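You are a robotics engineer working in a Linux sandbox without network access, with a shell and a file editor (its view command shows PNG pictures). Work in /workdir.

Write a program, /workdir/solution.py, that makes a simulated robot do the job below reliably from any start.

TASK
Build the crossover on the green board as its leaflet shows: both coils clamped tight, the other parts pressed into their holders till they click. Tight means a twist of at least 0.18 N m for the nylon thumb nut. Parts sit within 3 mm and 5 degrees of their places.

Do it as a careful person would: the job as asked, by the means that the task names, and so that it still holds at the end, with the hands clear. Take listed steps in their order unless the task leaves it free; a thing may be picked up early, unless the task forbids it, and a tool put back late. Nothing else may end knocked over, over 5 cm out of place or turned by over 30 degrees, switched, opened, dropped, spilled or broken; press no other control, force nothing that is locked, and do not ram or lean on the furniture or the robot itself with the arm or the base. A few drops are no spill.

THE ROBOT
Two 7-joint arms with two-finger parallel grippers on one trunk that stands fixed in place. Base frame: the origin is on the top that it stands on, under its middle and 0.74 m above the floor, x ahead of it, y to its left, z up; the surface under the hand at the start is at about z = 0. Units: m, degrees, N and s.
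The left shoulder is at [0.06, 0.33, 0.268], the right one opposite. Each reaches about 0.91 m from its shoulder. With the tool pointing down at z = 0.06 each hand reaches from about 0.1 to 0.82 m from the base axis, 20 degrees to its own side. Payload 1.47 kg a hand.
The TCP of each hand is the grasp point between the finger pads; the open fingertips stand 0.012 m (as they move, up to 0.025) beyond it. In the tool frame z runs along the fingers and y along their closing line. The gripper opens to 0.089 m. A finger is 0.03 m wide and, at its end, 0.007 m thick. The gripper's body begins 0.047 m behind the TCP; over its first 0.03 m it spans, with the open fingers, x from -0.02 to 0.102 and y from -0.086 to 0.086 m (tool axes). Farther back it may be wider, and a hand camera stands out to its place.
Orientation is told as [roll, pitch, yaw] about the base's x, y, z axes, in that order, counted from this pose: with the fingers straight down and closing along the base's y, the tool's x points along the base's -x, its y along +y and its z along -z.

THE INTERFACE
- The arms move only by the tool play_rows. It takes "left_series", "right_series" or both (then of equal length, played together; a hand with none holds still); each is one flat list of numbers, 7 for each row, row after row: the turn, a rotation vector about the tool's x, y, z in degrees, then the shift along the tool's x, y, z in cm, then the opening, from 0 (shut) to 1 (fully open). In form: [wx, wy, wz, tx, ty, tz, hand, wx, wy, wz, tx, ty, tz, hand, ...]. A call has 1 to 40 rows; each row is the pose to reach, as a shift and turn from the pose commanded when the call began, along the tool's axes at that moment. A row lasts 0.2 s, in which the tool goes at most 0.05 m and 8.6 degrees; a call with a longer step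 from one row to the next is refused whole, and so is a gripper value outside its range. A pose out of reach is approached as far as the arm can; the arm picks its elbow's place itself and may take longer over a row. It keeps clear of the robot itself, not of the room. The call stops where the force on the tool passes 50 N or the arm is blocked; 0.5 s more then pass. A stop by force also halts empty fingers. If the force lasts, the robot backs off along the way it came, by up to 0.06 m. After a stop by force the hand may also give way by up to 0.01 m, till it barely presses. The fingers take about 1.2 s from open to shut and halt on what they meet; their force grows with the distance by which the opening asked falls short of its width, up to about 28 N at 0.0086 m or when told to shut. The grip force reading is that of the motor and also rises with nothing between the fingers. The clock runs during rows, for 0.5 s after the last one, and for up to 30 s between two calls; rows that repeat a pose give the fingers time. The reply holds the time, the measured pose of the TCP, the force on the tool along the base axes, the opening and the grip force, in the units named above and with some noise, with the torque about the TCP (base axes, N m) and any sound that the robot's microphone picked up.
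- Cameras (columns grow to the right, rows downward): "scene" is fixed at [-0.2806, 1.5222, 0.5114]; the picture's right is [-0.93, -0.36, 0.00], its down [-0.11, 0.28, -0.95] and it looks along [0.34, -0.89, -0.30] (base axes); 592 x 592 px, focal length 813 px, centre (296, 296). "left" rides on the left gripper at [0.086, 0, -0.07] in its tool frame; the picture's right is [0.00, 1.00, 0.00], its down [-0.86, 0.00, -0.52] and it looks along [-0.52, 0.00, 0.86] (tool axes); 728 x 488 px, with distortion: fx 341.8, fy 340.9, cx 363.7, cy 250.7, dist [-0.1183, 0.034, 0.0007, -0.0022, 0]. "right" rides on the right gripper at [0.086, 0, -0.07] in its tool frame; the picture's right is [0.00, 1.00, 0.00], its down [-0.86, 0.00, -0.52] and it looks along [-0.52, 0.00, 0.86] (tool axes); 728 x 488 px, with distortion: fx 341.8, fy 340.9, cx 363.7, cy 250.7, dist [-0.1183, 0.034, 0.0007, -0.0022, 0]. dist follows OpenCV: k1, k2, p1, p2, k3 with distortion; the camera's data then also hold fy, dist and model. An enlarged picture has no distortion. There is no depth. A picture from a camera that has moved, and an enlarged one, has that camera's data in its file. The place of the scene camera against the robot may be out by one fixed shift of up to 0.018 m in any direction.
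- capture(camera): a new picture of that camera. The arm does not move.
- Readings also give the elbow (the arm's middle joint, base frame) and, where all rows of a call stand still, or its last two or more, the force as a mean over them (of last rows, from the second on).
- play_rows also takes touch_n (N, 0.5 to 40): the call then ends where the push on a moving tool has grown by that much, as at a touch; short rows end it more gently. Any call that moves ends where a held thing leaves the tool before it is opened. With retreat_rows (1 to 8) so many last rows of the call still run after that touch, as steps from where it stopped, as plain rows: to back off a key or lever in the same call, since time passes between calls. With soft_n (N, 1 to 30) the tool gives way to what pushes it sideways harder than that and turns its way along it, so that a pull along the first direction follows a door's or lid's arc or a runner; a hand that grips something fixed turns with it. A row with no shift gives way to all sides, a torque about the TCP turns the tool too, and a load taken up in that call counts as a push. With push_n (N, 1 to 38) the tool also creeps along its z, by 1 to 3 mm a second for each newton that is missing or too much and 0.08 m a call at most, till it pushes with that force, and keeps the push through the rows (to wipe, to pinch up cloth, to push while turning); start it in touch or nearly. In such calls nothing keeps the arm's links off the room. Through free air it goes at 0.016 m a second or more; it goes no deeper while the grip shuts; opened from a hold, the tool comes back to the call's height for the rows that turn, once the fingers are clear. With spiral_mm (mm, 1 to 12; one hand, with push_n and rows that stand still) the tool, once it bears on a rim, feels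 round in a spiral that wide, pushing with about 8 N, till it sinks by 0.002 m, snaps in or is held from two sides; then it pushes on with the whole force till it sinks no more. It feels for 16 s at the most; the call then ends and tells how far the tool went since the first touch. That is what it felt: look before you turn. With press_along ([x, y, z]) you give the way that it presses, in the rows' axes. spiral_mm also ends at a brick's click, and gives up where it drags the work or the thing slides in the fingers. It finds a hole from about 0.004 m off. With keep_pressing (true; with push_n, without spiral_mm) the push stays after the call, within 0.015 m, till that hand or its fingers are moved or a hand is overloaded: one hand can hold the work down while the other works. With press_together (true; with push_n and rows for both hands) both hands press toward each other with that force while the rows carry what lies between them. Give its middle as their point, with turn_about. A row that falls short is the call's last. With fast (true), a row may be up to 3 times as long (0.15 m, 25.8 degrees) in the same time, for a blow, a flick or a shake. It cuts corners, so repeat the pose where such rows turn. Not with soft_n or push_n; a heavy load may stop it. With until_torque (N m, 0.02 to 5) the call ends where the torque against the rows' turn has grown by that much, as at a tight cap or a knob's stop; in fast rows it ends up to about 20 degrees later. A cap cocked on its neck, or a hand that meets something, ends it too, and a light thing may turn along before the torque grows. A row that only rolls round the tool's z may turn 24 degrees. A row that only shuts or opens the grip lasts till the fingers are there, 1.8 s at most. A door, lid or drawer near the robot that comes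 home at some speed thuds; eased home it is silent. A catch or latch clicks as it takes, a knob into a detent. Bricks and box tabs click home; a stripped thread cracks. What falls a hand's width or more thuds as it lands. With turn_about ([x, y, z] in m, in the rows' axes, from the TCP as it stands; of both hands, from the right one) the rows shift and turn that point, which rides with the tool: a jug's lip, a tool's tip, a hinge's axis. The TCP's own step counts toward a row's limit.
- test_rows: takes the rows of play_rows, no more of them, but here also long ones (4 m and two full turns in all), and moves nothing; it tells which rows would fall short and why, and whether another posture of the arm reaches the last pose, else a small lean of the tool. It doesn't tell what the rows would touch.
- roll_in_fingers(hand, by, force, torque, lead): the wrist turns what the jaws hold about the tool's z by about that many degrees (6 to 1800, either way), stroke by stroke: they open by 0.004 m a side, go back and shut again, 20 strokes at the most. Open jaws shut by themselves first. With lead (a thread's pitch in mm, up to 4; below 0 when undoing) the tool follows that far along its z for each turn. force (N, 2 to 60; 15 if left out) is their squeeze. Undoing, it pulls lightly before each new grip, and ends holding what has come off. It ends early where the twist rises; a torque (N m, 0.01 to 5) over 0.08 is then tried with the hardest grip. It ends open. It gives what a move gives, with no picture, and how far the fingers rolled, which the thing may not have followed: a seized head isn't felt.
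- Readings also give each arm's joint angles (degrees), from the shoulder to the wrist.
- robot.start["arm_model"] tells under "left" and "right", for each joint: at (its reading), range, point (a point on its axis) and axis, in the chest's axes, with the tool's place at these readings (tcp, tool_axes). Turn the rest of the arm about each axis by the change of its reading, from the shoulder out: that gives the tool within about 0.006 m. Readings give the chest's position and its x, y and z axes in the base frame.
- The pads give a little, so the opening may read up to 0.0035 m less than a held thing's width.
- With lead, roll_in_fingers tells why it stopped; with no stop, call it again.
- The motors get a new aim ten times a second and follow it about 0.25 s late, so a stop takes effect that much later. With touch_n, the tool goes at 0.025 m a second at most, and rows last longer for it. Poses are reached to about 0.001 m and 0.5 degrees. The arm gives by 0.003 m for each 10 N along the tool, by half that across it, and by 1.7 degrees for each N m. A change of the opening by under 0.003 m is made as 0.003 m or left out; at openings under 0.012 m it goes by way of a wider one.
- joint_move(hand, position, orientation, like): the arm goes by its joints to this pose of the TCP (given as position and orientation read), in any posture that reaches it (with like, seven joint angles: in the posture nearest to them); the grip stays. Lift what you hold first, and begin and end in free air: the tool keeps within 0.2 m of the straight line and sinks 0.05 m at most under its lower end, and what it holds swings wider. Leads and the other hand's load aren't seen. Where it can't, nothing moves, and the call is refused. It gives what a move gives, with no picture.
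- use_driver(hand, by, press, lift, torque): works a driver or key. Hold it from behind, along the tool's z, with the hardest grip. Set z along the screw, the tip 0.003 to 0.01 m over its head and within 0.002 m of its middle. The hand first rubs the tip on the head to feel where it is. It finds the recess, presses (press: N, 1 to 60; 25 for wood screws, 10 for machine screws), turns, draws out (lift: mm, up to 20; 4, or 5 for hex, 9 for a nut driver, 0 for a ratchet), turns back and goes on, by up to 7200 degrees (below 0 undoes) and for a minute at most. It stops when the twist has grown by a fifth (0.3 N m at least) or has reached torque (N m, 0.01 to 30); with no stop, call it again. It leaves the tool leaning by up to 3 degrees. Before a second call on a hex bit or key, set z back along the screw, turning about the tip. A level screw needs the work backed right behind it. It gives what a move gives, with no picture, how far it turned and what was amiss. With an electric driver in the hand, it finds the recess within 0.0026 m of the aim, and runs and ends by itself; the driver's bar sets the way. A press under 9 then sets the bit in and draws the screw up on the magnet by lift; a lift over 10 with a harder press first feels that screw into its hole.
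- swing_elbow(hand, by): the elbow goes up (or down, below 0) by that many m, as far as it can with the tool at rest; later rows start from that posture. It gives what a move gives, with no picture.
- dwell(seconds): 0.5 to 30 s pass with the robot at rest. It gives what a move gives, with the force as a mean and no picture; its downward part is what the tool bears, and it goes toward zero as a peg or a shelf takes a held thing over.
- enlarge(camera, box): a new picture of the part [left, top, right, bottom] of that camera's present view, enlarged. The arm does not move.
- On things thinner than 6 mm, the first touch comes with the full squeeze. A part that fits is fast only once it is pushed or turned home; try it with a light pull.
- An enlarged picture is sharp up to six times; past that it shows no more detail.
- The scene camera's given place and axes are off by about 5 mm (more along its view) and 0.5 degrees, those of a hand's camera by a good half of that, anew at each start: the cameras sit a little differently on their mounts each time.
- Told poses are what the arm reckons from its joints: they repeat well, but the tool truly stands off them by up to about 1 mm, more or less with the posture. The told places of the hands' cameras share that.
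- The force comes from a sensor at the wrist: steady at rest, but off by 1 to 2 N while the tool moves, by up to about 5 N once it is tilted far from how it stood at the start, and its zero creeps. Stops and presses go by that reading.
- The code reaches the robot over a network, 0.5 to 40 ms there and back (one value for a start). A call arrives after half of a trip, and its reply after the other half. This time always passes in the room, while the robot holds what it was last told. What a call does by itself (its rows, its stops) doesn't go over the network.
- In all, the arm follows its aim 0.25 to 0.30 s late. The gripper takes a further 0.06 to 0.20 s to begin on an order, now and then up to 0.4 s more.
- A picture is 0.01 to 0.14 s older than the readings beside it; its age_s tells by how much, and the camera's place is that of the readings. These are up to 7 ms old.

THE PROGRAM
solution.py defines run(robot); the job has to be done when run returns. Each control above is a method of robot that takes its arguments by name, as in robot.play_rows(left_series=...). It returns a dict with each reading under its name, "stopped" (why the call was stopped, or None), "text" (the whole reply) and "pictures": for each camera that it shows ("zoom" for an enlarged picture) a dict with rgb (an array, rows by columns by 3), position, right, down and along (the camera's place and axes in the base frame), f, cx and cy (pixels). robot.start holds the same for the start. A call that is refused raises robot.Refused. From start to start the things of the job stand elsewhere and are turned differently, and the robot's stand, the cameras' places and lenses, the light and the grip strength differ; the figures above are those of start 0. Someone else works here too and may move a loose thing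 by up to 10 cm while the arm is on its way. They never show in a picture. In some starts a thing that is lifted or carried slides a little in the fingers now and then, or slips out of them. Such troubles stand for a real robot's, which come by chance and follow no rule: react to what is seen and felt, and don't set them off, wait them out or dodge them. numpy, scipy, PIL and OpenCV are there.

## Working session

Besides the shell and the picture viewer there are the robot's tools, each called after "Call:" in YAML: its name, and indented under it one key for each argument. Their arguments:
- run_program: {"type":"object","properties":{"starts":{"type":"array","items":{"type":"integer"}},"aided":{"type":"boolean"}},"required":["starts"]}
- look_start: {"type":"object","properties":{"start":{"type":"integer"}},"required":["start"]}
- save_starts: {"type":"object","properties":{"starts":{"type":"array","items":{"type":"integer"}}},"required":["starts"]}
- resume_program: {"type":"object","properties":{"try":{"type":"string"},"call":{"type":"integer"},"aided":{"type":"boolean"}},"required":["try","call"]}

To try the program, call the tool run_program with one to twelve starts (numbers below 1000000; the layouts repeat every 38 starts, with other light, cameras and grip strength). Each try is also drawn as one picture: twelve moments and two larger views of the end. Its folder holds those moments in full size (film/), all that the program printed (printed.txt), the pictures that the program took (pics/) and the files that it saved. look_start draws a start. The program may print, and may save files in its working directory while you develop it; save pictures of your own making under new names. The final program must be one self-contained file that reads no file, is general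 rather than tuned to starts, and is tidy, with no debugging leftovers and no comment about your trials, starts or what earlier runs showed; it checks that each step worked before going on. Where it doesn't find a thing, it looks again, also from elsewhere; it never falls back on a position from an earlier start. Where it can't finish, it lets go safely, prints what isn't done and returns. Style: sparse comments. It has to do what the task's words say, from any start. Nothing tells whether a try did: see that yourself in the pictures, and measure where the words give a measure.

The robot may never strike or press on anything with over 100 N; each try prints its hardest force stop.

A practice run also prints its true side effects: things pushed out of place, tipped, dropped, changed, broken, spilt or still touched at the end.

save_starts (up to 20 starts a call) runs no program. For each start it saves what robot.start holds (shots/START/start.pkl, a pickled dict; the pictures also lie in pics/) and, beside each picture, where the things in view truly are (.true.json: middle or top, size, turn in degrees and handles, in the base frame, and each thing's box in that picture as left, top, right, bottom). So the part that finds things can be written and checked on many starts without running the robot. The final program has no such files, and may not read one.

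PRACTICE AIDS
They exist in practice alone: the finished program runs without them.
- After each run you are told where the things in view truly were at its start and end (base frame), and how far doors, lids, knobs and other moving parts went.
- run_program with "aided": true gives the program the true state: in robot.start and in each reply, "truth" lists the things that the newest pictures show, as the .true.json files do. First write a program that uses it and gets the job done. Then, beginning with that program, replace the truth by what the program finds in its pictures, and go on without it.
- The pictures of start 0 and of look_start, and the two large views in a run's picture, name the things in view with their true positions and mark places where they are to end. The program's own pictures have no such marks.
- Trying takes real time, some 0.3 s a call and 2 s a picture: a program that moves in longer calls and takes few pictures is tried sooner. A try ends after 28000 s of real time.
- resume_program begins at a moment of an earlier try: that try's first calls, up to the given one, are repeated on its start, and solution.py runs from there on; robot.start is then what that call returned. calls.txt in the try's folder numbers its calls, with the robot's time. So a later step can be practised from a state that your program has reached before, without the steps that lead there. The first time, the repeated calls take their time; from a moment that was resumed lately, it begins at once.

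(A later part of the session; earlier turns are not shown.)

```bash
cd /workdir; sed -n 330,600p src/c_vision.py
```

```text
            fits.append((view, np.float32(pixels), np.float32(slopes).reshape(len(slopes), -1), np.float32(facing)))
    length = FULL_EDGE * sum(np.linalg.norm(facing, axis=1).sum() for *_, facing in fits) + 1e-6

    def agreement(tries, root):
        total = np.zeros(len(tries))
        for view, pixels, slopes, facing in fits:
            level = int(np.clip(np.log2(np.sqrt(((root.T @ slopes) ** 2).sum(0).mean()) + 1e-6), 0, 4))
            moved = pixels + (np.float32(tries) @ slopes).reshape(len(tries), -1, 2)
            found = sample(view.edges[level], moved / 2 ** level)
            total += found.reshape(len(tries), -1) @ facing.ravel() * 1.6 ** level
        return total / length

    size = np.count_nonzero(spread)
    best = evolve(lambda tries, root: agreement(tries, root) - caution * (tries ** 2).sum(1), size, count, rounds)
    offsets = np.zeros(len(spread))
    offsets[spread > 0] = best * spread[spread > 0]
    quality = agreement(best[None], np.zeros((size, size)))[0]
    return [shift(row[:3]) @ turn(row[3:]) for row in offsets.reshape(-1, 6)], quality


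def in_sight(view, edges, solids=()):
    return edges[sample(view.shown & ~view.cover(solids), view.project(edges.mean(1))) > 0]


# ---------------------------------------------------------------- finding things

def ground(xs, ys, pitch):
    return np.dstack(np.meshgrid(np.arange(*xs, pitch), np.arange(*ys, pitch), 0, indexing='ij'))


def readings(views, image, points):
    """What each view's image holds at some points; NaN where it does not show them."""
    values = []
    for view in views:
        pixels = view.project(points)
        value = np.float32(sample(image(view), pixels))
        value[sample(view.shown, pixels) == 0] = np.nan
        values.append(value)
    return np.array(values)


def share(values):
    """Mean over the views that show a point."""
    return np.nansum(values, 0) / np.maximum(np.isfinite(values).sum(0), 1)


def table_chroma(views):
    colours = readings(views, View.chroma, ground((0.1, 0.45), (-0.35, 0.35), 0.01)).reshape(-1, 2)
    middle = np.nanmedian(colours, 0)
    return np.median(colours[np.linalg.norm(colours - middle, axis=1) < 0.1], 0)


def on_table(far, swing):
    return far, far, 0, 0, 0, swing


def fit_board(views, board, spread, solids=()):
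    sights = [(view, in_sight(view, board_edges(board, view.eye), solids), [board]) for view in views]
    (move,), quality = align(sights, spread, 0)
    return board @ move, quality


def find_board(views):
    cells = ground((0, 0.7), (-0.7, 0.7), 0.005) + BOARD_TOP * Z
    green = share(readings(views, lambda view: np.uint8(view.hues == GREEN), cells)) > 0.3
    count, labels, stats, _ = cv2.connectedComponentsWithStats(np.uint8(grown(grown(green, 3), -3)))
    if count < 2:
        return None
    patch = cells[labels == 1 + stats[1:, cv2.CC_STAT_AREA].argmax()]
    middle, (first, second), yaw = cv2.minAreaRect(np.float32(patch[:, :2]))
    guesses = [shift((*middle, BOARD_TOP)) @ turn((yaw + 90 * (first > second) + half) * Z) for half in (0, 180)]
    board, quality = max((fit_board(views, guess, on_table(0.008, 3)) for guess in guesses), key=lambda fit: fit[1])
    return board if quality > 0.15 else None


def calibrate(arm, views, board, solids, swing):
    """Finds how an arm's camera sits on its mount from views of the board; returns where they show the board."""
    for part in (1, 0.5, 0.25):
        sights = [(view, in_sight(view, board_edges(board, view.eye), solids), [board, view.camera]) for view in views]
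        spread = part * np.array([on_table(0.003, swing), (0.002,) * 3 + (0.3,) * 3])
        (move, slip), _ = align(sights, spread, 0, 240, 26)
        board, arm.mount = board @ move, arm.mount @ inverse(slip)
    return board


def find_leaflet(views, board):
    """The frame at the middle of the leaflet's foot, if it stands behind the board."""
    half, lean = LEAFLET_SIZE[0] / 2, turn(LEAFLET_LEAN * Y)
    border = np.array([(0, y, 0.012) for y in np.linspace(-half, half, 16)[1:-1]]
                      + [(0, y, z) for y in (0.012 - half, half - 0.012) for z in np.linspace(0.02, 0.12, 6)])
    beside = np.vstack([border[:14] * (1, 1, 0) - 0.012 * X, placed(lean, border[14:] * (1, 1.12, 1))])
    points = np.vstack([placed(lean, border), beside])
    guess = shift(board[:3, 3] * (1, 1, 0) + 0.2 * X)

    def foot(offset):
        return guess @ shift((0.05 * offset[0], 0.1 * offset[1], 0)) @ turn(8 * offset[2] * Z)

    def merit(tries, _=None):
        hues = readings(views, lambda view: view.hues, np.array([placed(foot(offset), points) for offset in tries]))
        wanted = np.repeat([GREY, TABLE], len(border))
        return share(np.where(np.isnan(hues), np.nan, hues == wanted)).mean(1)

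    best = evolve(merit, 3, 200, 10)
    return foot(best) if merit([best])[0] > 0.75 else None


def hub_up(kind, matrix):
    return kind is NUT and matrix[2, 2] < -0.5


def resting(kind):
    """Ways in which a part can rest on the table, leaving out those that look alike."""
    rests = [turn(90 * X), np.eye(4)] + ([turn(90 * Y)] if kind.shape == 'box' else [])
    return [shift(reach_along(kind, rest, Z) * Z) @ rest for rest in rests]


def coloured(view, colour):
    """Where a view has the colour of a kind of part."""
    if colour not in view.masks:
        hues, shades = view.hues, view.shades
        if colour == 'any':
            mask = view.unlike_table
        elif colour == 'white':
            mask = (hues == GREY) & (shades == BRIGHT)
        elif colour == 'black':
            mask = (hues == GREY) & (shades == DIM) | (shades == DARK)
        elif colour == 'coil':
            mask = (hues == GREY) | (hues == ORANGE) | (shades == DARK)
        else:
            mask = hues == {'green': GREEN, 'blue': BLUE, 'red': RED, 'orange': ORANGE, 'yellow': YELLOW}[colour]
        view.masks = {colour: np.uint8(grown(grown(mask, 2), -2))}
    return view.masks[colour]


def table_blots(view, colour, solids):
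    return grown(grown(coloured(view, colour) & view.shown & ~view.cover(solids), -1), 1)


def board_blots(view, colour, solids):
    """Blots on the first of the solids that are wider than the board's rims and tracks."""
    mask = ~np.isin(view.hues, (GREEN, TABLE)) if colour == 'any' else coloured(view, colour)
    mask = mask & view.shown & grown(view.cover(solids[:1]), 20) & ~view.cover(solids[1:])
    pixels = int(4 * MM * view.focal[0] / view.eye[2]) + 1
    return grown(grown(mask, -pixels), pixels)


def guesses(view, kind, mask, floor):
    """Poses of a part on a floor that would explain the blots in a view, each with its misfit."""
    shape, found = corners(solid_of(kind, np.eye(4))), []
    for contour in cv2.findContours(np.uint8(mask), cv2.RETR_EXTERNAL, cv2.CHAIN_APPROX_SIMPLE)[0]:
        extent = (contour[:, 0] @ COMPASS.T).max(0) + 0.5
        middle = extent @ COMPASS / 8
        place = view.on_level(middle, floor + 0.01)
        scale = view.focal[0] / ((place - view.eye) @ view.camera[:3, 2])
        if scale < 400 or not 0.5 < 2 * (extent - COMPASS @ middle).max() / scale / np.linalg.norm(kind.size) < 1.4:
            continue
        for rest in resting(kind):
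            place = view.on_level(middle, floor + rest[2, 3]) - rest[:3, 3]
            poses = shift(place) @ HALF_TURN @ rest
            errors = extent - (view.project(placed(poses, shape)) @ COMPASS.T).max(1)
            misfits = (errors - errors @ COMPASS @ COMPASS.T / 8).std(1) / scale + np.abs(errors.mean(1)) / scale / 2
            if misfits.min() < 0.004:
                found.append((misfits.min(), poses[misfits.argmin()]))
    return found


def colour_match(view, kind, matrix):
    """How much of the part's colour there is inside its outline, and how much bare ground around it."""
    inside = view.project(placed(matrix, np.array(list(product((-0.3, -0.1, 0.1, 0.3), repeat=3))) * kind.size))
    border = view.project(placed(matrix, corners(solid_of(kind, np.eye(4))))) - inside.mean(0)
    around = inside.mean(0) + 1.35 * (border @ COMPASS.T).max(0)[:, None] * COMPASS
    mask = coloured(view, kind.colour)
    return (sample(mask, inside).mean() - sample(mask & view.shown, around).mean(),
            np.isin(sample(view.hues, around), (TABLE, GREEN) if on_board(kind, matrix) else TABLE).mean())


def shows(view, kind, matrix, solids=()):
    pixels = view.project(placed(matrix, corners(solid_of(kind, np.eye(4)))))
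    return sample(view.shown & ~view.cover(solids), pixels).mean() > 0.7


def fit_part(views, kind, matrix, spread, tool=None):
    """A part's pose near the given one, and how well the views bear it out. With a tool, the spread is in its axes."""
    def refine(matrix, part):
        pivot = pose(np.eye(3) if tool is None else tool[:3, :3], matrix[:3, 3])
        sights = [(view, part_edges(kind, matrix, view.eye, tool is None), [pivot]) for view in views]
        if tool is None:
            sights = [(view, in_sight(view, edges), frames) for view, edges, frames in sights]
        (move,), quality = align(sights, part * np.array(spread), count=32 * np.count_nonzero(spread), rounds=12)
        return pivot @ move @ inverse(pivot) @ matrix, quality

    fits = refine(matrix, 0.3), refine(refine(matrix, 1)[0], 0.3)
    doubt = 0 if tool is None else SLIDE_DOUBT
    return max(((fitted, quality - doubt * apart(fitted, matrix)) for fitted, quality in fits), key=lambda fit: fit[1])


def fit_resting(views, kind, matrix, leaning=False):
    swings = kind.shape == 'box' or abs(matrix[2, 2]) < 0.5
    spread = np.add(on_table(0.004, 8 * swings), leaning * np.array((0, 0, 0.004, 10, 10, 0)))
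    fits = [fit_part(views, kind, guess, spread) for guess in ((matrix, matrix @ FLIP) if kind is NUT else (matrix,))]
    # A nut that lies hub up has all the edges of one that lies hub down, and more.
    matrix, quality = max(fits, key=lambda fit: fit[1] * (1 + 0.3 * hub_up(kind, fit[0])))
    return matrix, quality, *np.mean([colour_match(view, kind, matrix) for view in views], 0)


def fit_held(view, kind, matrix, tool):
    """A held part's pose; a turn, or a move along the line of sight, is believed only on good evidence."""
    moved, quality = fit_part([view], kind, matrix, (0.004, 0.001, 0.004, 0, 0, 0), tool)
    turned, better = fit_part([view], kind, matrix, (0.004, 0.001, 0.004, 2, 6, 2), tool)
    turned = nearest_alike(kind, turned, matrix)
    if better > quality + 0.03 and np.linalg.norm(rotation_of(inverse(matrix) @ turned)) > 5:
        moved, quality = turned, better
    ray, stiffness = unit(moved[:3, 3] - view.eye), np.array((1, 1, 0.15))
    back = (ray * stiffness) @ (matrix - moved)[:3, 3] / ((ray * stiffness) @ ray + 0.4)
    return shift(ray * back) @ moved, quality


def nearest_on_ray(eye, point, other_eye, other_point):
    ways = np.column_stack([point - eye, other_eye - other_point])
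    return eye + ways[:, 0] * np.linalg.lstsq(ways, other_eye - eye, rcond=None)[0][0]


# ---------------------------------------------------------------- other things on the table

def bare_table(view, known):
    """Where a view shows the table, or known things that lie low on it."""
    plain = (view.hues == TABLE) & (np.abs(view.chroma()[..., 0] - view.arm.table_chroma[0]) < 0.13) & (view.shown > 0)
    plain = grown(grown(plain & ~grown(view.steepness > 0.045, 1), -1), 1)
    _, labels, stats, _ = cv2.connectedComponentsWithStats(np.uint8(plain), connectivity=4)
    areas = np.r_[0, stats[1:, cv2.CC_STAT_AREA]]
    return np.uint8(grown((areas > areas.max() / 2)[labels], 2) | view.cover(known))


class Clutter:
    """The space through which no view sees the table, as heights over a grid."""
    CELL = 0.01
    LEVELS = (np.arange(40) + 0.5) * CELL

    def __init__(self, views, known):
        self.cells = ground((0, 0.7), (-0.9, 0.9), self.CELL)
        masks = {view: bare_table(view, known) for view in views}
        self.bare = share(readings(views, masks.get, self.cells)) > 0
        self.heights, standing = np.zeros(self.bare.shape), ~self.bare
        for level in self.LEVELS[self.LEVELS < SURVEY_FLOOR]:
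            seen = readings(views, masks.get, self.cells + level * Z)
            standing &= np.isfinite(seen).any(0) & (share(seen) == 0)
            self.heights += standing * self.CELL
        self.heights *= grown(grown(self.heights > 0, -1), 2)
        self.room = None

    def clear(self, solids):
        near = distances(self.cells, solids).min(-1) < 0.015
        if self.heights[near].any():
            self.heights[near], self.room = 0, None

    def gaps(self, points):
        if self.room is None:
            self.room = (distance_transform_edt(self.LEVELS > self.heights[..., None]) - 0.5) * self.CELL
        index = (points - self.cells[0, 0] - self.LEVELS[0] * Z) / self.CELL
        return map_coordinates(self.room, np.moveaxis(index, -1, 0), order=1, mode='nearest')
```

```bash
cd /workdir; cat src/d_motion.py; cat dev/world.py; cat dev/xboard.py
```

```text
# ---------------------------------------------------------------- moving without collisions

Way = namedtuple('Way', 'cost arm joints hover goal')
HOVER = 0.085
LEAST_GAP = 0.0015
PEDESTAL_BERTH = 0.02
TRANSIT_GAPS = (0.02, 0.02, 0.014, 0.009)
JOINT_SWEEP = (0.7, 0.7, 0.4, 0.5, 0.3, 0.3, 0.12)


def board_solids(board):
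    studs = [block(board @ shift(place), (0.006, 0.006, 2 * (kind.size[2] + STUD_OVER_COIL)), True)
             for kind, _, place in STEPS if kind in COILS]
    return [block(board @ shift(-BOARD_TOP / 2 * Z), (0.201, 0.291, BOARD_TOP))] + rims(board) + studs


def leaflet_solids(foot):
    """The leaflet, its stand, the table under it and the wall behind it."""
    return [block(foot @ turn(LEAFLET_LEAN * Y) @ shift((0.003, 0, 0.149)), (0.016, 0.43, 0.31)),
            block(foot @ shift((0.14, 0, 0.08)), (0.12, 0.42, 0.16)),
            block(foot @ shift(0.1 * X), (0.2, 0.42, 0)),
            block(shift(foot[:3, 3] + (0.42, 0, 0.5)), (0.4, 3, 1))]


class Mover:
    def __init__(self, robot):
        self.robot = robot
        self.arms = [Arm(name, robot.start) for name in ('left', 'right')]
        self.body = TRUNK + self.arms[0].pedestal + self.arms[1].pedestal
        self.things, self.scenery, self.barred = [], [], []
        self.board = self.clutter = None
        self.floor = SURVEY_FLOOR
        self.random = np.random.default_rng(0)

    def other(self, arm):
        return self.arms[arm is self.arms[0]]

    def solids(self, skip=None):
        solids = self.body + self.scenery + self.part_solids(skip)
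        return solids + (board_solids(self.board) if self.board is not None else [])

    def part_solids(self, skip=None):
        away = [skip] + [arm.load for arm in self.arms]
        return [solid_of(thing.kind, thing.pose) for thing in self.things if thing not in away and not thing.lost]

    def room(self, points, skip=None):
        """Distance of each point from the nearest thing."""
        lowest = points[..., 2].min(initial=1) - 0.09
        solids = [solid for solid in self.solids(skip) if solid.pose[2, 3] + np.linalg.norm(solid.half) > lowest]
        room = distances(points, solids).min(-1)
        return np.minimum(room, self.clutter.gaps(points)) if self.clutter else room

    def gaps(self, arm, joints, width, skip=None, neighbour=None):
        """Least distance of the arm from anything around it, and from the table."""
        middles, radii = arm.balls(joints, width)
        upper, wrist, other = arm.UPPER_ARM, arm.WRIST, self.other(arm)
        others, other_radii = neighbour or other.balls(other.rest[None], OPEN)
        big, others_big = radii > 0.004, other_radii > 0.004
        other_radii = other_radii + np.where(other_radii > 0.044, 0.03, 0.01)
        gaps = [(self.room(middles[:, upper:], skip) - radii[upper:]).min(1),
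                ball_gaps(middles[:, wrist:], radii[wrist:], middles[:, :upper], radii[:upper] + 0.016),
                ball_gaps(middles[:, big], radii[big], others[:, others_big], other_radii[others_big])]
        return np.min(gaps, 0), (middles[..., 2] - radii)[:, wrist:].min(1) - self.floor

    def hand_gaps(self, arm, goals, width, skip):
        """Distance of the hand from anything around it, and from its own pedestal."""
        hand = hand_balls(width)
        middles = placed(goals, hand[:, :3])
        rooms = self.room(middles, skip), distances(middles, arm.pedestal).min(-1)
        return [(room - hand[:, 3]).min(1) for room in rooms]

    def ways(self, arm, goals, width, back=HOVER, skip=None, neighbour=None, straight=False, least=LEAST_GAP):
        """For each goal, the best way to come to it from a hover pose; None where there is none."""
        goals, ways = np.array(goals), [None] * len(goals)
        away = unit((0 if straight else Z) - goals[:, :3, 2]) * back
        gap, berth = self.hand_gaps(arm, goals, width, skip)
        allowed = gap > LEAST_GAP
        for barred in [goal for owner, goal in self.barred if owner is arm]:
            allowed &= np.abs((goals - barred) * (1, 1, 1, 50)).max((1, 2)) > 0.1
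        if not allowed.any():
            return ways
        joints, index = arm.postures(goals[allowed])
        index = np.flatnonzero(allowed)[index]
        cost = arm.awkwardness(joints) + 100 * np.maximum(PEDESTAL_BERTH - berth[index], 0)
        load, arm.load = arm.load, None
        for part in (0, 0.15, 0.4, 0.65, 1) if back else (1,):
            if not len(index):
                break
            stops = goals[index]
            stops[:, :3, 3] += away[index] * part
            joints, reached = arm.follow(stops, joints, 4 if part else 1)
            gap, height = self.gaps(arm, joints, width, skip or load, neighbour)
            cost += 20 * np.maximum(0.012 - gap, 0)
            keep = reached & (gap > least) & (height > 0.5 * MM)
            for k in np.flatnonzero(keep & (part > 0.5)):
                i, total = index[k], cost[k] + 0.15 * np.abs(joints[k] - arm.joints).max() + 3 * (1 - part)
                if not ways[i] or total < ways[i].cost:
                    ways[i] = Way(total, arm, joints[k], stops[k], goals[i])
            joints, index, cost = joints[keep], index[keep], cost[keep]
        arm.load = load
        return ways

    def best_way(self, *arguments, **options):
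        return min(filter(None, self.ways(*arguments, **options)), key=lambda way: way.cost, default=None)

    def passable(self, arm, start, end, neighbour, margin):
        sweep = (np.abs(end - start) * JOINT_SWEEP).max()
        parts = np.linspace(0, 1, int(sweep / margin) + 3)
        gap = np.minimum(*self.gaps(arm, start + parts[:, None] * (end - start), arm.width, neighbour=neighbour))
        near_ends = np.minimum(gap[0] + 5 * margin * sweep * parts, gap[-1] + 5 * margin * sweep * (1 - parts)) - 3 * MM
        return (gap >= np.minimum(near_ends, margin)).all()

    def waypoints(self, arm, start, end, neighbour, margin):
        """Clear postures over both ends and between them."""
        ends = np.repeat([start, end], 16, 0)
        lifted = arm.forward(ends)[0]
        lifted[:, :3, 3] += self.random.uniform((-0.06, -0.06, 0.02), (0.06, 0.06, 0.18), (len(ends), 3))
        along, raised, astray = self.random.random((3, 240, 1))
        vias = start + np.clip(1.6 * along - 0.3, 0, 1) * (end - start)
        vias[:, 1:6] += raised * (arm.rest - vias)[:, 1:6] * np.sin(np.pi * along)
        vias += self.random.normal(0, 0.5, vias.shape) * astray
        vias = np.vstack([arm.rest, arm.follow(lifted, ends)[0], vias])
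        gap = np.minimum(*self.gaps(arm, vias, arm.width, None, neighbour))
        return vias[arm.in_range(vias) & (gap > 1.3 * margin) & (np.abs(np.sin(vias[:, 5])) > 0.2)][:110]

    def route(self, arm, end, margin, direct):
        """Postures that lead to the given one along clear, straight lines of the joints."""
        other = self.other(arm)
        neighbour = other.balls(other.joints[None], other.width)
        if direct and self.passable(arm, arm.joints, end, neighbour, margin):
            return [end]
        nodes = np.vstack([arm.joints, end, self.waypoints(arm, arm.joints, end, neighbour, margin)])
        lengths = np.linalg.norm((nodes - nodes[:, None]) * JOINT_SWEEP, axis=2) + 0.25
        lengths[0, 1] = lengths[1, 0] = 0
        clear = set()
        for _ in range(900):
            onward, path = dijkstra(lengths, indices=1, return_predecessors=True)[1], [0]
            if onward[0] < 0:
                break
            while path[-1] != 1:
                path.append(onward[path[-1]])
            for a, b in sorted(set(zip(path, path[1:])) - clear, key=min):
                if not self.passable(arm, nodes[a], nodes[b], neighbour, margin):
                    lengths[a, b] = lengths[b, a] = 0
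                    lengths[[a, b]] += 0.03 * (lengths[[a, b]] > 0)
                    break
                clear.add((a, b))
            else:
                return [*nodes[path[1:-1]], end]
        raise NoWay(f'no clear route for the {arm.name} arm')

    def call(self, control, **arguments):
        try:
            reply = getattr(self.robot, control)(**arguments)
        except self.robot.Refused as refusal:
            raise NoWay(f'{control} was refused: {refusal}') from None
        for arm in self.arms:
            arm.read(reply)
            if arm.load and 'snap' in reply['text']:
                arm.load.seated = True
        return reply

    def check_load(self, arm):
        if arm.load and not arm.load.seated and arm.width < min(arm.load.kind.size) / 2:
            self.lose(arm, arm.load)

    @staticmethod
    def lose(arm, thing):
        arm.load, thing.pose, thing.lost, thing.surety = None, arm.tool @ inverse(arm.hold), True, 0
        raise Trouble(f'the {thing.kind.name} slipped out of the {arm.name} hand')

    def travel(self, arm, joints, goal):
        for attempt, margin in enumerate(TRANSIT_GAPS):
            try:
                for via in self.route(arm, joints, margin, direct=not attempt):
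                    self.swing(arm, via, goal if via is joints else None)
                return
            except NoWay:
                if attempt == len(TRANSIT_GAPS) - 1:
                    raise

    def swing(self, arm, joints, goal=None):
        """One line of the joints, taken in halves where it strays far or the robot will not take it whole."""
        tools = arm.forward(np.linspace(arm.joints, joints, 20))[0]
        tool, places = tools[-1] if goal is None else goal, tools[:, :3, 3]
        line = np.linspace(places[0], places[-1], 20)
        try:
            if np.linalg.norm(places - line, axis=1).max() > 0.17 or places[:, 2].min() < line[:, 2].min() - 0.04:
                raise NoWay('the hand would stray from its line')
            reply = self.call('joint_move', hand=arm.name, position=tool[:3, 3].tolist(),
                              orientation=to_angles(tool), like=np.degrees(joints).tolist())
        except NoWay:
            whole = np.abs(joints - arm.joints).max()
            if whole < 0.35:
                raise
            self.swing(arm, (arm.joints + joints) / 2)
            if np.abs(joints - arm.joints).max() > 0.8 * whole:
                raise
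            return self.swing(arm, joints, goal)
        arm.aim = arm.tool if reply['stopped'] else tool
        if reply['stopped']:
            self.grip(arm, arm.opening)
            raise Trouble(f'the {arm.name} arm was stopped: {reply["stopped"]}')
        self.check_load(arm)

    def park(self, arm):
        if np.abs(arm.joints - arm.rest).max() > 0.15:
            self.travel(arm, arm.rest, arm.rest_pose)

    def hover(self, way):
        if not self.other(way.arm).load:
            self.park(self.other(way.arm))
        try:
            self.travel(way.arm, way.joints, way.hover)
        except NoWay:
            self.barred.append((way.arm, way.goal))
            raise

    def rows(self, arm, goal, step, pause=0):
        change = inverse(arm.aim) @ goal
        spin, way = rotation_of(change), change[:3, 3]
        count = int(np.clip(np.ceil(max(np.linalg.norm(way) / step, np.linalg.norm(spin) / 8)), 1, 40 - pause))
        parts = np.minimum(np.arange(1, count + pause + 1) / count, 1)
        return {arm.name + '_series': [float(value) for part in parts
                                       for value in (*spin * part, *way * 100 * part, arm.opening / OPEN)]}

    def reaches(self, arm, goal):
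        return 'short' not in self.robot.test_rows(**self.rows(arm, goal, 0.02))['text']

    def move(self, arm, goal, step=0.04, pause=0, **feel):
        reply = self.call('play_rows', **self.rows(arm, goal, step, pause), **feel)
        arm.aim = arm.tool if reply['stopped'] or 'push_n' in feel or 'short by' in reply['text'] else goal
        self.check_load(arm)
        return reply

    def press(self, arm, force, pause=5, **feel):
        """Presses down, leaning toward the arm's base against the way in which the arm gives."""
        way = unit(0.2 * unit((arm.base - arm.aim[:3, 3]) * (1, 1, 0)) * ('spiral_mm' not in feel) - Z)
        return self.move(arm, arm.aim, pause=pause, push_n=force, press_along=(way @ arm.aim[:3, :3]).tolist(), **feel)

    def move_freely(self, arm, goal):
        reply = self.move(arm, goal)
        if reply['stopped'] or np.linalg.norm((arm.tool - goal)[:3, 3]) > 4 * MM:
            if arm.load:
                self.grip(arm, arm.opening)
            raise Trouble(f'the {arm.name} hand fell short: {reply["stopped"]}')

    def grip(self, arm, opening):
        arm.opening = min(opening, OPEN)
        self.move(arm, arm.aim)

# a planner on the world that a run's survey built
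exec(open('/workdir/dev/replay.py').read().split("if __name__")[0])
def world(run,done=0):
    w=Watcher(types.SimpleNamespace(start=ld(f'/workdir/runs/{run}/start.pkl'))); d=ld(f'/workdir/runs/{run}/world.pkl')
    w.scenery=[Solid(*s) for s in d['scenery']]; w.clutter=Clutter.__new__(Clutter); w.clutter.__dict__.update(d['clutter']); w.board=d['board']; w.floor=0
    w.things=[Thing(KINDS[n],p,lost=l,surety=s) for n,p,l,s in d['things']]
    for t,s in list(zip(w.things,STEPS))[:done]: t.seated,t.pose=True,seat_pose(w.board,s)
    for a in w.arms: a.joints=a.rest
    return w
def heightmap(w):
    H=w.clutter.heights[::-1,::-1]; return cv2.resize(cv2.applyColorMap(np.uint8(H/.3*255),cv2.COLORMAP_JET),None,fx=6,fy=6,interpolation=0)
def plain_view(w,run,name):
    """View of a picture in pics/ of a run without logs"""
    p=json.load(open(f'/workdir/runs/{run}/pics/{name}.json')); p['rgb']=cv2.imread(f'/workdir/runs/{run}/pics/{name}.png')[:,:,::-1].copy()
    a=w.arms['right' in name]; u,_,v=np.linalg.svd(np.column_stack([p['right'],p['down'],p['along']])); a.tool=pose(u@v,p['position'])@inverse(CAMERA_MOUNT)
    q=a.postures(a.tool[None])[0]; a.joints=q[np.argmin(a.awkwardness(q))]; a.width=OPEN
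    return View(p,a,w.arms)
def state(run,n):
    """the world at the start of step n, with the calibrated arms"""
    w=world(run); d=ld(f'/workdir/runs/{run}/states/{n}.pkl'); w.board=d['board']; w.clutter.__dict__.update(d['clutter'])
    w.things=[Thing(KINDS[k],p,s,l,su) for k,p,s,l,su in d['things']]
    for a,c in zip(w.arms,ld(f'/workdir/runs/{run}/calib.pkl')): a.mount,a.table_chroma=c['mount'],c['table_chroma']
    return w
def views_of(w,run,a,b):
    vs=[view_of(ld(glob.glob(f'/workdir/runs/{run}/data/{n:03d}_*')[0]),w.arms) for n in range(a,b+1)]
    for x in w.arms: x.joints=x.rest
    return vs


# development only: lets go of every part once over the board
DROPPED = set()
@_wrap(Builder, 'pick')
def _(old, self, step, seaters):
    old(self, step, seaters); arm = self.holder()
    if step not in DROPPED:
        DROPPED.add(step); rng = np.random.default_rng(int(abs(arm.tool[0, 3]) * 1e6))
        for _ in range(6):
            at = self.board[:3, 3] + rng.uniform((-.08, -.13, .085), (.08, .13, .11))
            way = self.best_way(arm, [downward(at, yaw) @ turn(rng.uniform(-8, 8) * Y) for yaw in rng.uniform(0, 360, 4)], arm.width, 0)
            if way: break
        else: return
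        self.hover(way)
        self.grip(arm, arm.width + 0.004); say('   DROPPED', (at - self.board[:3, 3]) * 1000)
        self.lose(arm, arm.load)
@_wrap(Builder, 'fit')
def _(old, self, step):
    try: old(self, step)
    except Stuck as why:
        say('GAVE UP', step.label, why); self.wind_up()
        for t in self.things:
            if t.kind is step.kind and t.lost:
                true = [x for x in ALL.values() if kind_of(x) is t.kind and not any(o is not t and o.kind is t.kind and np.linalg.norm(o.pose[:3, 3] - x['centre']) < .01 for o in self.things)]
                t.lost, t.seated = False, True
                if true: t.pose = pose_of(true[-1])
ALL = {}
@_wrap(Watcher, 'look')
def _(old, self, arm):
    view = old(self, arm)
    for x in TRUTH[0] or []:
        if kind_of(x): ALL.pop(tuple(x['centre']), None); ALL[tuple(x['centre'])] = x
    return view
```

```bash
cd /workdir; ls -lt /tmp/*.py | head -20; ls dev; ls runs | tail -30; cat dev/drops.py; cat dev/log*.py | head -150
```

```text
-rw-r--r-- 1 agent agent   654 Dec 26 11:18 /tmp/f2.py
-rw-r--r-- 1 agent agent  1638 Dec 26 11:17 /tmp/f1.py
-rw-r--r-- 1 agent agent   614 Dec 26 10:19 /tmp/e1.py
-rw-r--r-- 1 agent agent  1224 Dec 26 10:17 /tmp/h3.py
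-rw-r--r-- 1 agent agent  1564 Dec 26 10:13 /tmp/h2.py
-rw-r--r-- 1 agent agent   845 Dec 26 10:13 /tmp/h1.py
-rw-r--r-- 1 agent agent  1143 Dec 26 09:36 /tmp/p1.py
-rw-r--r-- 1 agent agent   542 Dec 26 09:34 /tmp/n5.py
-rw-r--r-- 1 agent agent   245 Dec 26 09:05 /tmp/n4.py
-rw-r--r-- 1 agent agent  2173 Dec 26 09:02 /tmp/n3.py
-rw-r--r-- 1 agent agent  1080 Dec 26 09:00 /tmp/n1.py
-rw-r--r-- 1 agent agent   436 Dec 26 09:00 /tmp/n2.py
-rw-r--r-- 1 agent agent 86315 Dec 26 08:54 /tmp/final_ctx7.py
-rw-r--r-- 1 agent agent   452 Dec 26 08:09 /tmp/t7.py
-rw-r--r-- 1 agent agent  1658 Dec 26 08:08 /tmp/t6.py
-rw-r--r-- 1 agent agent  1429 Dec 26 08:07 /tmp/t5.py
-rw-r--r-- 1 agent agent  1881 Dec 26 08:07 /tmp/e2.py
-rw-r--r-- 1 agent agent  2058 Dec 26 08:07 /tmp/t4.py
-rw-r--r-- 1 agent agent   872 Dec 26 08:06 /tmp/t3.py
-rw-r--r-- 1 agent agent   954 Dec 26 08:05 /tmp/t2.py
aided.py
at.py
base0.py
buildlog.py
cans.pkl
cans.py
crop.py
drops.py
e1.py
e2.py
e3.py
e4.py
e5.py
e6.py
e7.py
ed.py
fitboard.py
held.py
index.pkl
index.py
kin0.py
layouts
lib.py
log.py
margin.py
offline.py
p1.py
p2.py
p3.py
replay.py
sheet.py
survey0.py
truth.py
undefined.py
vis0.py
watchlog.py
world.py
x0.py
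x11.py
xboard.py
xdrop.py
033_start98
034_start129
034_start130
034_start134
034_start137
034_start143
035_start130
035_start134
035_start137
035_start143
035_start152
035_start157
035_start163
035_start170
036_start190
036_start193
036_start195
036_start197
036_start201
036_start203
036_start206
036_start209
037_start137
037_start190
037_start193
037_start195
037_start197
037_start203
037_start206
037_start209
# per forced drop: where it came to rest, what the search found, how the step ended
import sys,glob,re,pickle
exec(open('/workdir/dev/lib.py').read())
for run in sorted(glob.glob(f'/workdir/runs/{sys.argv[1]}_*')):
    text=open(run+'/log.txt').read(); B=ld(run+'/calib.pkl')[0]['board']
    for seg in text.split('STEP ')[1:]:
        head=seg.split(' cpu')[0]
        if 'DROPPED' not in seg: continue
        after=seg.split('DROPPED')[1]; first=re.search(r'(NOT)?FOUND.*',after)
        if not first: print(run[14:],head,'no search'); continue
        pics=re.findall(r'pic (\d+) search',after[:first.start()]); line=first.group(0)
        m=re.search(r"'centre': \[(.*?)\].*'tilt': (\d+)",line); err=re.search(r'err \[(.*?)\]',line)
        c=np.array(eval(m.group(1))) if m else None
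        rel=('%4.0f %4.0f %3.0f tilt %3s'%(*((c-B[:3,3]*(1,1,0))*1000),m.group(2))) if m else 'unseen'
        e=np.linalg.norm([float(x) for x in err.group(1).split()]) if err else -1
        merit=re.findall(r'merit (\S+)',after[:first.start()])
        print(run[-3:],'%-19s'%head,'pic %s+%d'%(pics[0],len(pics)),rel,'NOTFOUND' if first.group(1) else 'err %.1f m%s'%(e,merit[-1]),'| tr',after.count('PRINT')-1,'GAVEUP' if 'GAVE UP' in after else '')

import pickle, json, time, os
LOG = open('log.txt', 'w', buffering=1)
def say(*a): LOG.write(' '.join(map(str, a)) + '\n')
np.set_printoptions(precision=1, suppress=True, linewidth=200)
_call = Mover.call
def logged_call(self, control, **k):
    r = _call(self, control, **k)
    if control in ('capture', 'enlarge'): return r
    h = k.get('hand') or ('left' if 'left_series' in k else 'right'); a = self.arms[h == 'right']
    ex = [l for l in r['text'].split('\n') if not l.startswith(('t:', 'left_', 'right_', 'chest', 'left joints allow', 'right joints allow', 'stops so far', 'head pan'))]
    say('%6.1f' % r['t'], control[:5], h[0], {x: v for x, v in k.items() if x in ('touch_n', 'push_n', 'spiral_mm', 'by', 'soft_n')} or '', a.tool[:3, 3] * 1000, 'F', a.force, 'w%.1f' % (a.width * 1000), 'g%.0f' % r[h + '_grip_force'], np.degrees(a.joints).round().astype(int).tolist() if control[0] == 'j' else '', ' | '.join(ex)[:260])
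    if control[0] == 'r' and 'fingers rolled' not in r: say('KEYS', list(r)); r['fingers rolled'] = float(r['text'].split('fingers rolled:')[1].split()[0])
    return r
Mover.call = logged_call
NPIC = [0]
def keep(self, arm, r, tag, **more):
    os.makedirs('data', exist_ok=True); tr = r.get('truth')
    if isinstance(tr, dict): tr = tr['things']
    pickle.dump(dict(pic=list(r['pictures'].values())[0], arm=arm.name, tool=arm.tool, tag=tag, joints=[a.joints for a in self.arms], widths=[a.width for a in self.arms], tools=[a.tool for a in self.arms], holds=[a.hold if a.load else None for a in self.arms], truth=tr, **more), open('data/%03d_%s.pkl' % (NPIC[0], tag), 'wb'))
    say('   pic', NPIC[0], tag); NPIC[0] += 1
    return tr

_call2 = Mover.call
def refused_call(self, control, **k):
    try: return _call2(self, control, **k)
    except NoWay as e: say('   REFUSED', str(e)[:150], np.array(k.get('position', 0)) * 1000, np.round(k.get('like', 0))); raise
Mover.call = refused_call
```

```bash
cd /workdir; cat /tmp/f1.py; cat /tmp/f2.py; cat dev/replay.py; cat dev/watchlog.py; cat dev/truth.py; df -h /workdir | tail -1
```

```text
exec(open('/workdir/dev/lib.py').read())
import re
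ims=[]; seen=[]
for run in sorted(glob.glob('/workdir/runs/03[4-7]_*')):
    L=open(run+'/log.txt').read().split('\n'); pics=[]
    for i,l in enumerate(L):
        m=re.search(r'pic (\d+) search',l)
        if m: pics.append(int(m.group(1)))
        if 'SEARCH' in l: pics=[]; kind=l.split('SEARCH ')[1].split(' [')[0]
        if ' FOUND' in l and ('BIGERR' in l or 'no truth' in l):
            P=np.array([float(x) for x in re.search(r'\[(.*?)\]',l).group(1).split()])/1000
            if any(r==run and np.linalg.norm(P-p)<.02 for r,p in seen): continue
            seen.append((run,P)); merit=re.search(r'merit (\S+)',L[i-1]); best=None
            for n in pics:
                d=ld(glob.glob(f'{run}/data/{n:03d}_*')[0]); p=d['pic']; q=P-np.array(p['position']); x,y,z=(q@np.array(p[k]) for k in('right','down','along')); r=(x*x+y*y)/z/z; s=1-.118*r+.034*r*r; u,v=p['cx']+p['f']*s*x/z,p['cy']+p['f']*s*y/z
                if z>0 and 0<u<728 and 0<v<488 and (best is None or np.linalg.norm(q)<best[0]): best=np.linalg.norm(q),cv2.getRectSubPix(np.ascontiguousarray(p['rgb'][:,:,::-1]),(90,90),(u,v))
            if best is None: continue
            im=cv2.resize(best[1],(180,180),interpolation=cv2.INTER_CUBIC); cv2.putText(im,f"{run[14:17]}/{run[-3:]} {merit and merit.group(1)} d{best[0]:.2f}",(2,12),0,.42,(0,0,255),1); cv2.putText(im,kind,(2,175),0,.42,(0,0,255),1); ims.append(im)
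            print(run[14:],kind,P,pics[:1],len(pics))
while len(ims)%8: ims.append(ims[0]*0)
cv2.imwrite('/workdir/view/a.jpg',np.vstack([np.hstack(ims[i:i+8]) for i in range(0,len(ims),8)]))
import glob,re,collections,numpy as np
S=collections.defaultdict(list)
for run in sorted(glob.glob('/workdir/runs/03[1-7]_*')):
    L=open(run+'/log.txt').read().split('\n'); tag=None
    for l in L:
        m=re.search(r'pic (\d+) (\w+)',l)
        if m: tag=m.group(2); n=m.group(1)
        m=re.search(r'accept (.*?) merit (\S+)',l)
        if m:
            bad='BIGERR' in l or 'no truth' in l
            S[tag,m.group(1),bad].append((float(m.group(2)),run[14:]+':'+n))
for k in sorted(S):
    v=sorted(S[k]); a=np.array([x for x,_ in v])
    print(k,len(a),'min',a[:5],'med %.2f'%np.median(a), 'max %.2f'%a.max(), (v[-1][1] if k[2] else v[0][1]))
# replays the survey's computing on recorded pictures
exec(open('/workdir/dev/lib.py').read())
import resource
def rss(): return resource.getrusage(resource.RUSAGE_SELF).ru_maxrss//1024
def tagged(run,*tags): return [f for f in sorted(glob.glob(f'/workdir/runs/{run}/data/*.pkl')) if f[:-4].split('_')[-1] in tags]
class Replay(Watcher):
    def move(self,*a,**k): pass
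    def look_round(self,swing=0): return [self.mk(f) for f in tagged(self.run,'survey')] if not swing else []
    def mk(self,f):
        v=view_of(ld(f),self.arms); self.truth+=v.d['truth'] or []; del v.d; return v
    def look_at_board(self,arm,yaw):
        if yaw!=90: return []
        return [v for v in map(self.mk,tagged(self.run,'board')) if v.arm is arm]
def replay(run):
    w=Replay(types.SimpleNamespace(start=ld(f'/workdir/runs/{run}/start.pkl'))); w.run=run; w.truth=[]; w.survey(); return w
if __name__=='__main__':
    print('base',rss())
    for run in sys.argv[1:]:
        t0=time.process_time(); w=replay(run); out=[]
        for t in w.things:
            T=min([x for x in w.truth if kind_of(x) is t.kind],key=lambda x:np.linalg.norm(t.pose[:3,3]-x['centre']),default=None)
            out.append('LOST' if t.lost else '%.1f/%.0f'%(1000*np.linalg.norm(t.pose[:3,3]-T['centre']),t.surety) if T else '?')
        print(run,'cpu %.0f rss %d'%(time.process_time()-t0,rss()),w.board[:2,3]*1000,' '.join(out),flush=True)

# development only: logs what the watcher finds against the truth
def _wrap(cls, name):
    def deco(f):
        old = getattr(cls, name)
        setattr(cls, name, lambda self, *a, **k: f(old, self, *a, **k))
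    return deco
TAG = ['survey', {}]; TRUTH = [None]; SEEN = []
def nearest_true(kind, M):
    return min([t for t in (TRUTH[0] or []) if kind_of(t) is kind], key=lambda t: np.linalg.norm(M[:3, 3] - t['centre']), default=None)
def versus(kind, M, axes=np.eye(3)):
    t = nearest_true(kind, M)
    if not t: return 'no truth'
    P = pose_of(t); e = (M[:3, 3] - t['centre']) @ axes * 1000
    dz = np.degrees(np.arccos(np.clip(P[:3, 2] @ M[:3, 2], -1, 1))); dy = np.degrees(np.arccos(np.clip(P[:3, 1] @ M[:3, 1], -1, 1)))
    tilt = np.degrees(np.arccos(np.clip(M[2, 2], -1, 1)))
    return 'err %s dz%.0f dy%.0f tilt %.0f/%s%s' % (e, dz, dy if kind.shape == 'box' else 0, tilt, t['tilt'], ' BIGERR' if np.linalg.norm(e) > 3.5 else '')
@_wrap(Watcher, 'look')
def _(old, self, arm):
    r = self.robot.capture(camera=arm.name); TRUTH[0] = keep(self, arm, r, TAG[0], mounts=[a.mount for a in self.arms], board=self.board, **TAG[1])
    for t in TRUTH[0] or []:
        if TAG[0] == 'survey' and not any(o['name'] == t['name'] and np.allclose(o['centre'], t['centre'], atol=.005) for o in SEEN): SEEN.append(t)
    return View(r['pictures'][arm.name], arm, self.arms)
@_wrap(Watcher, 'look_at_board')
def _(old, self, *a):
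    TAG[:] = 'board', {}; return old(self, *a)
@_wrap(Watcher, 'survey')
def _(old, self):
    pickle.dump({k: v for k, v in self.robot.start.items() if k != 'pictures'}, open('start.pkl', 'wb'))
    old(self); json.dump(SEEN, open('seen.json', 'w')); TRUTH[0] = SEEN
    pickle.dump([dict(mount=a.mount, table_chroma=a.table_chroma, board=self.board) for a in self.arms], open('calib.pkl', 'wb'))
    pickle.dump(dict(scenery=[tuple(s) for s in self.scenery], clutter=self.clutter.__dict__, board=self.board, things=[(t.kind.name, t.pose, t.lost, t.surety) for t in self.things]), open('world.pkl', 'wb'))
    say('BOARD', self.board[:3, 3] * 1000, rotation_of(self.board), 'leaflet', bool(self.scenery), 'cpu %.0f' % time.process_time())
    for t in self.things: say('  THING', t.kind.name, t.pose[:3, 3] * 1000, 'LOST' if t.lost else versus(t.kind, t.pose), 'sure %.0f' % t.surety)
@_wrap(Watcher, 'search')
def _(old, self, thing):
    TAG[:] = 'search', dict(kind=thing.kind.name, guess=thing.pose); say('   SEARCH', thing.kind.name, thing.pose[:3, 3] * 1000)
    old(self, thing); say('   FOUND' if not thing.lost else '   NOTFOUND', thing.pose[:3, 3] * 1000, versus(thing.kind, thing.pose), nearest_true(thing.kind, thing.pose))
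@_wrap(Watcher, 'accept')
def _(old, self, thing, find):
    before = thing.pose; old(self, thing, find)
    if TAG[0] != 'board': say('   accept', thing.kind.name, 'merit %.2f sure %.0f' % (find.merit, thing.surety), versus(thing.kind, thing.pose), 'MOVED %.0f' % (apart(before, thing.pose) * 1000) if apart(before, thing.pose) > .006 else '')
@_wrap(Watcher, 'sight')
def _(old, self, arm, thing):
    TAG[:] = 'sight', dict(kind=thing.kind.name, guess=thing.pose); old(self, arm, thing)
_fit_held = fit_held
def fit_held(view, kind, matrix, tool):
    M, q = _fit_held(view, kind, matrix, tool); d = (M - matrix)[:3, 3] @ tool[:3, :3] * 1000
    say('   held q%.2f' % q, 'slid', d, 'rot', rotation_of(inverse(tool) @ M @ inverse(matrix) @ tool), 'SLID' if np.linalg.norm(d) > 3 else '')
    return M, q
@_wrap(Watcher, 'inspect')
def _(old, self, arm, over_board=False):
    TAG[:] = 'seat' if over_board else 'held', dict(kind=arm.load.kind.name, guess=arm.tool @ inverse(arm.hold)); B = self.board
    old(self, arm, over_board); say('   inhand', arm.load.kind.name, versus(arm.load.kind, arm.tool @ inverse(arm.hold), arm.tool[:3, :3]), 'board', (self.board - B)[:2, 3] * 1000)
@_wrap(Watcher, 'inspect_offer')
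def _(old, self, giver, taker):
    TAG[:] = 'offer', dict(kind=giver.load.kind.name, guess=giver.tool @ inverse(giver.hold))
    try: return old(self, giver, taker)
    finally: say('   offer', giver.load.kind.name, versus(giver.load.kind, giver.tool @ inverse(giver.hold), giver.tool[:3, :3]), 'sure %.0f' % giver.load.surety)
_print = print
def print(*a):
    _print(*a); say('PRINT', *a)
@_wrap(Mover, 'reaches')
def _(old, self, arm, goal):
    text = self.robot.test_rows(**self.rows(arm, goal, 0.02))['text']
    if 'short' in text: say('   TESTROWS', goal[:3, 3] * 1000, text[:300].replace('\n', ' | '))
    return 'short' not in text
@_wrap(Planner, 'can_descend')
def _(old, self, arm, goal, thing):
    joints, reached = arm.follow(goal[None], arm.joints[None], 10); gap, height = self.gaps(arm, joints, arm.opening, thing)
    ok = old(self, arm, goal, thing)
    if not ok: say('   NODESCENT', reached, gap * 1000, height * 1000, np.degrees(joints[0]).round())
    return ok

def kind_of(t):
    for k in {s.kind for s in STEPS}:
        if np.allclose(k.size, t['size'], atol=1e-4) and t['name'].split()[-1] in ('coil', 'nut', 'resistor', 'plug', 'capacitor'):
            return k


def pose_of(t):
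    P = shift(t['centre']) @ turn(t['yaw'] * Z)
    if kind_of(t).colour == 'coil' and not 20 < t['tilt'] < 160:
        return P
    return P @ turn(t['tilt'] * X)


def leaflet_of(t):
    return shift((*t['centre'][:2], 0)) @ turn((t['yaw'] + 90) * Z) @ shift(-0.0965 * X)

/dev/vda        252G   16G   66G  20% /
```

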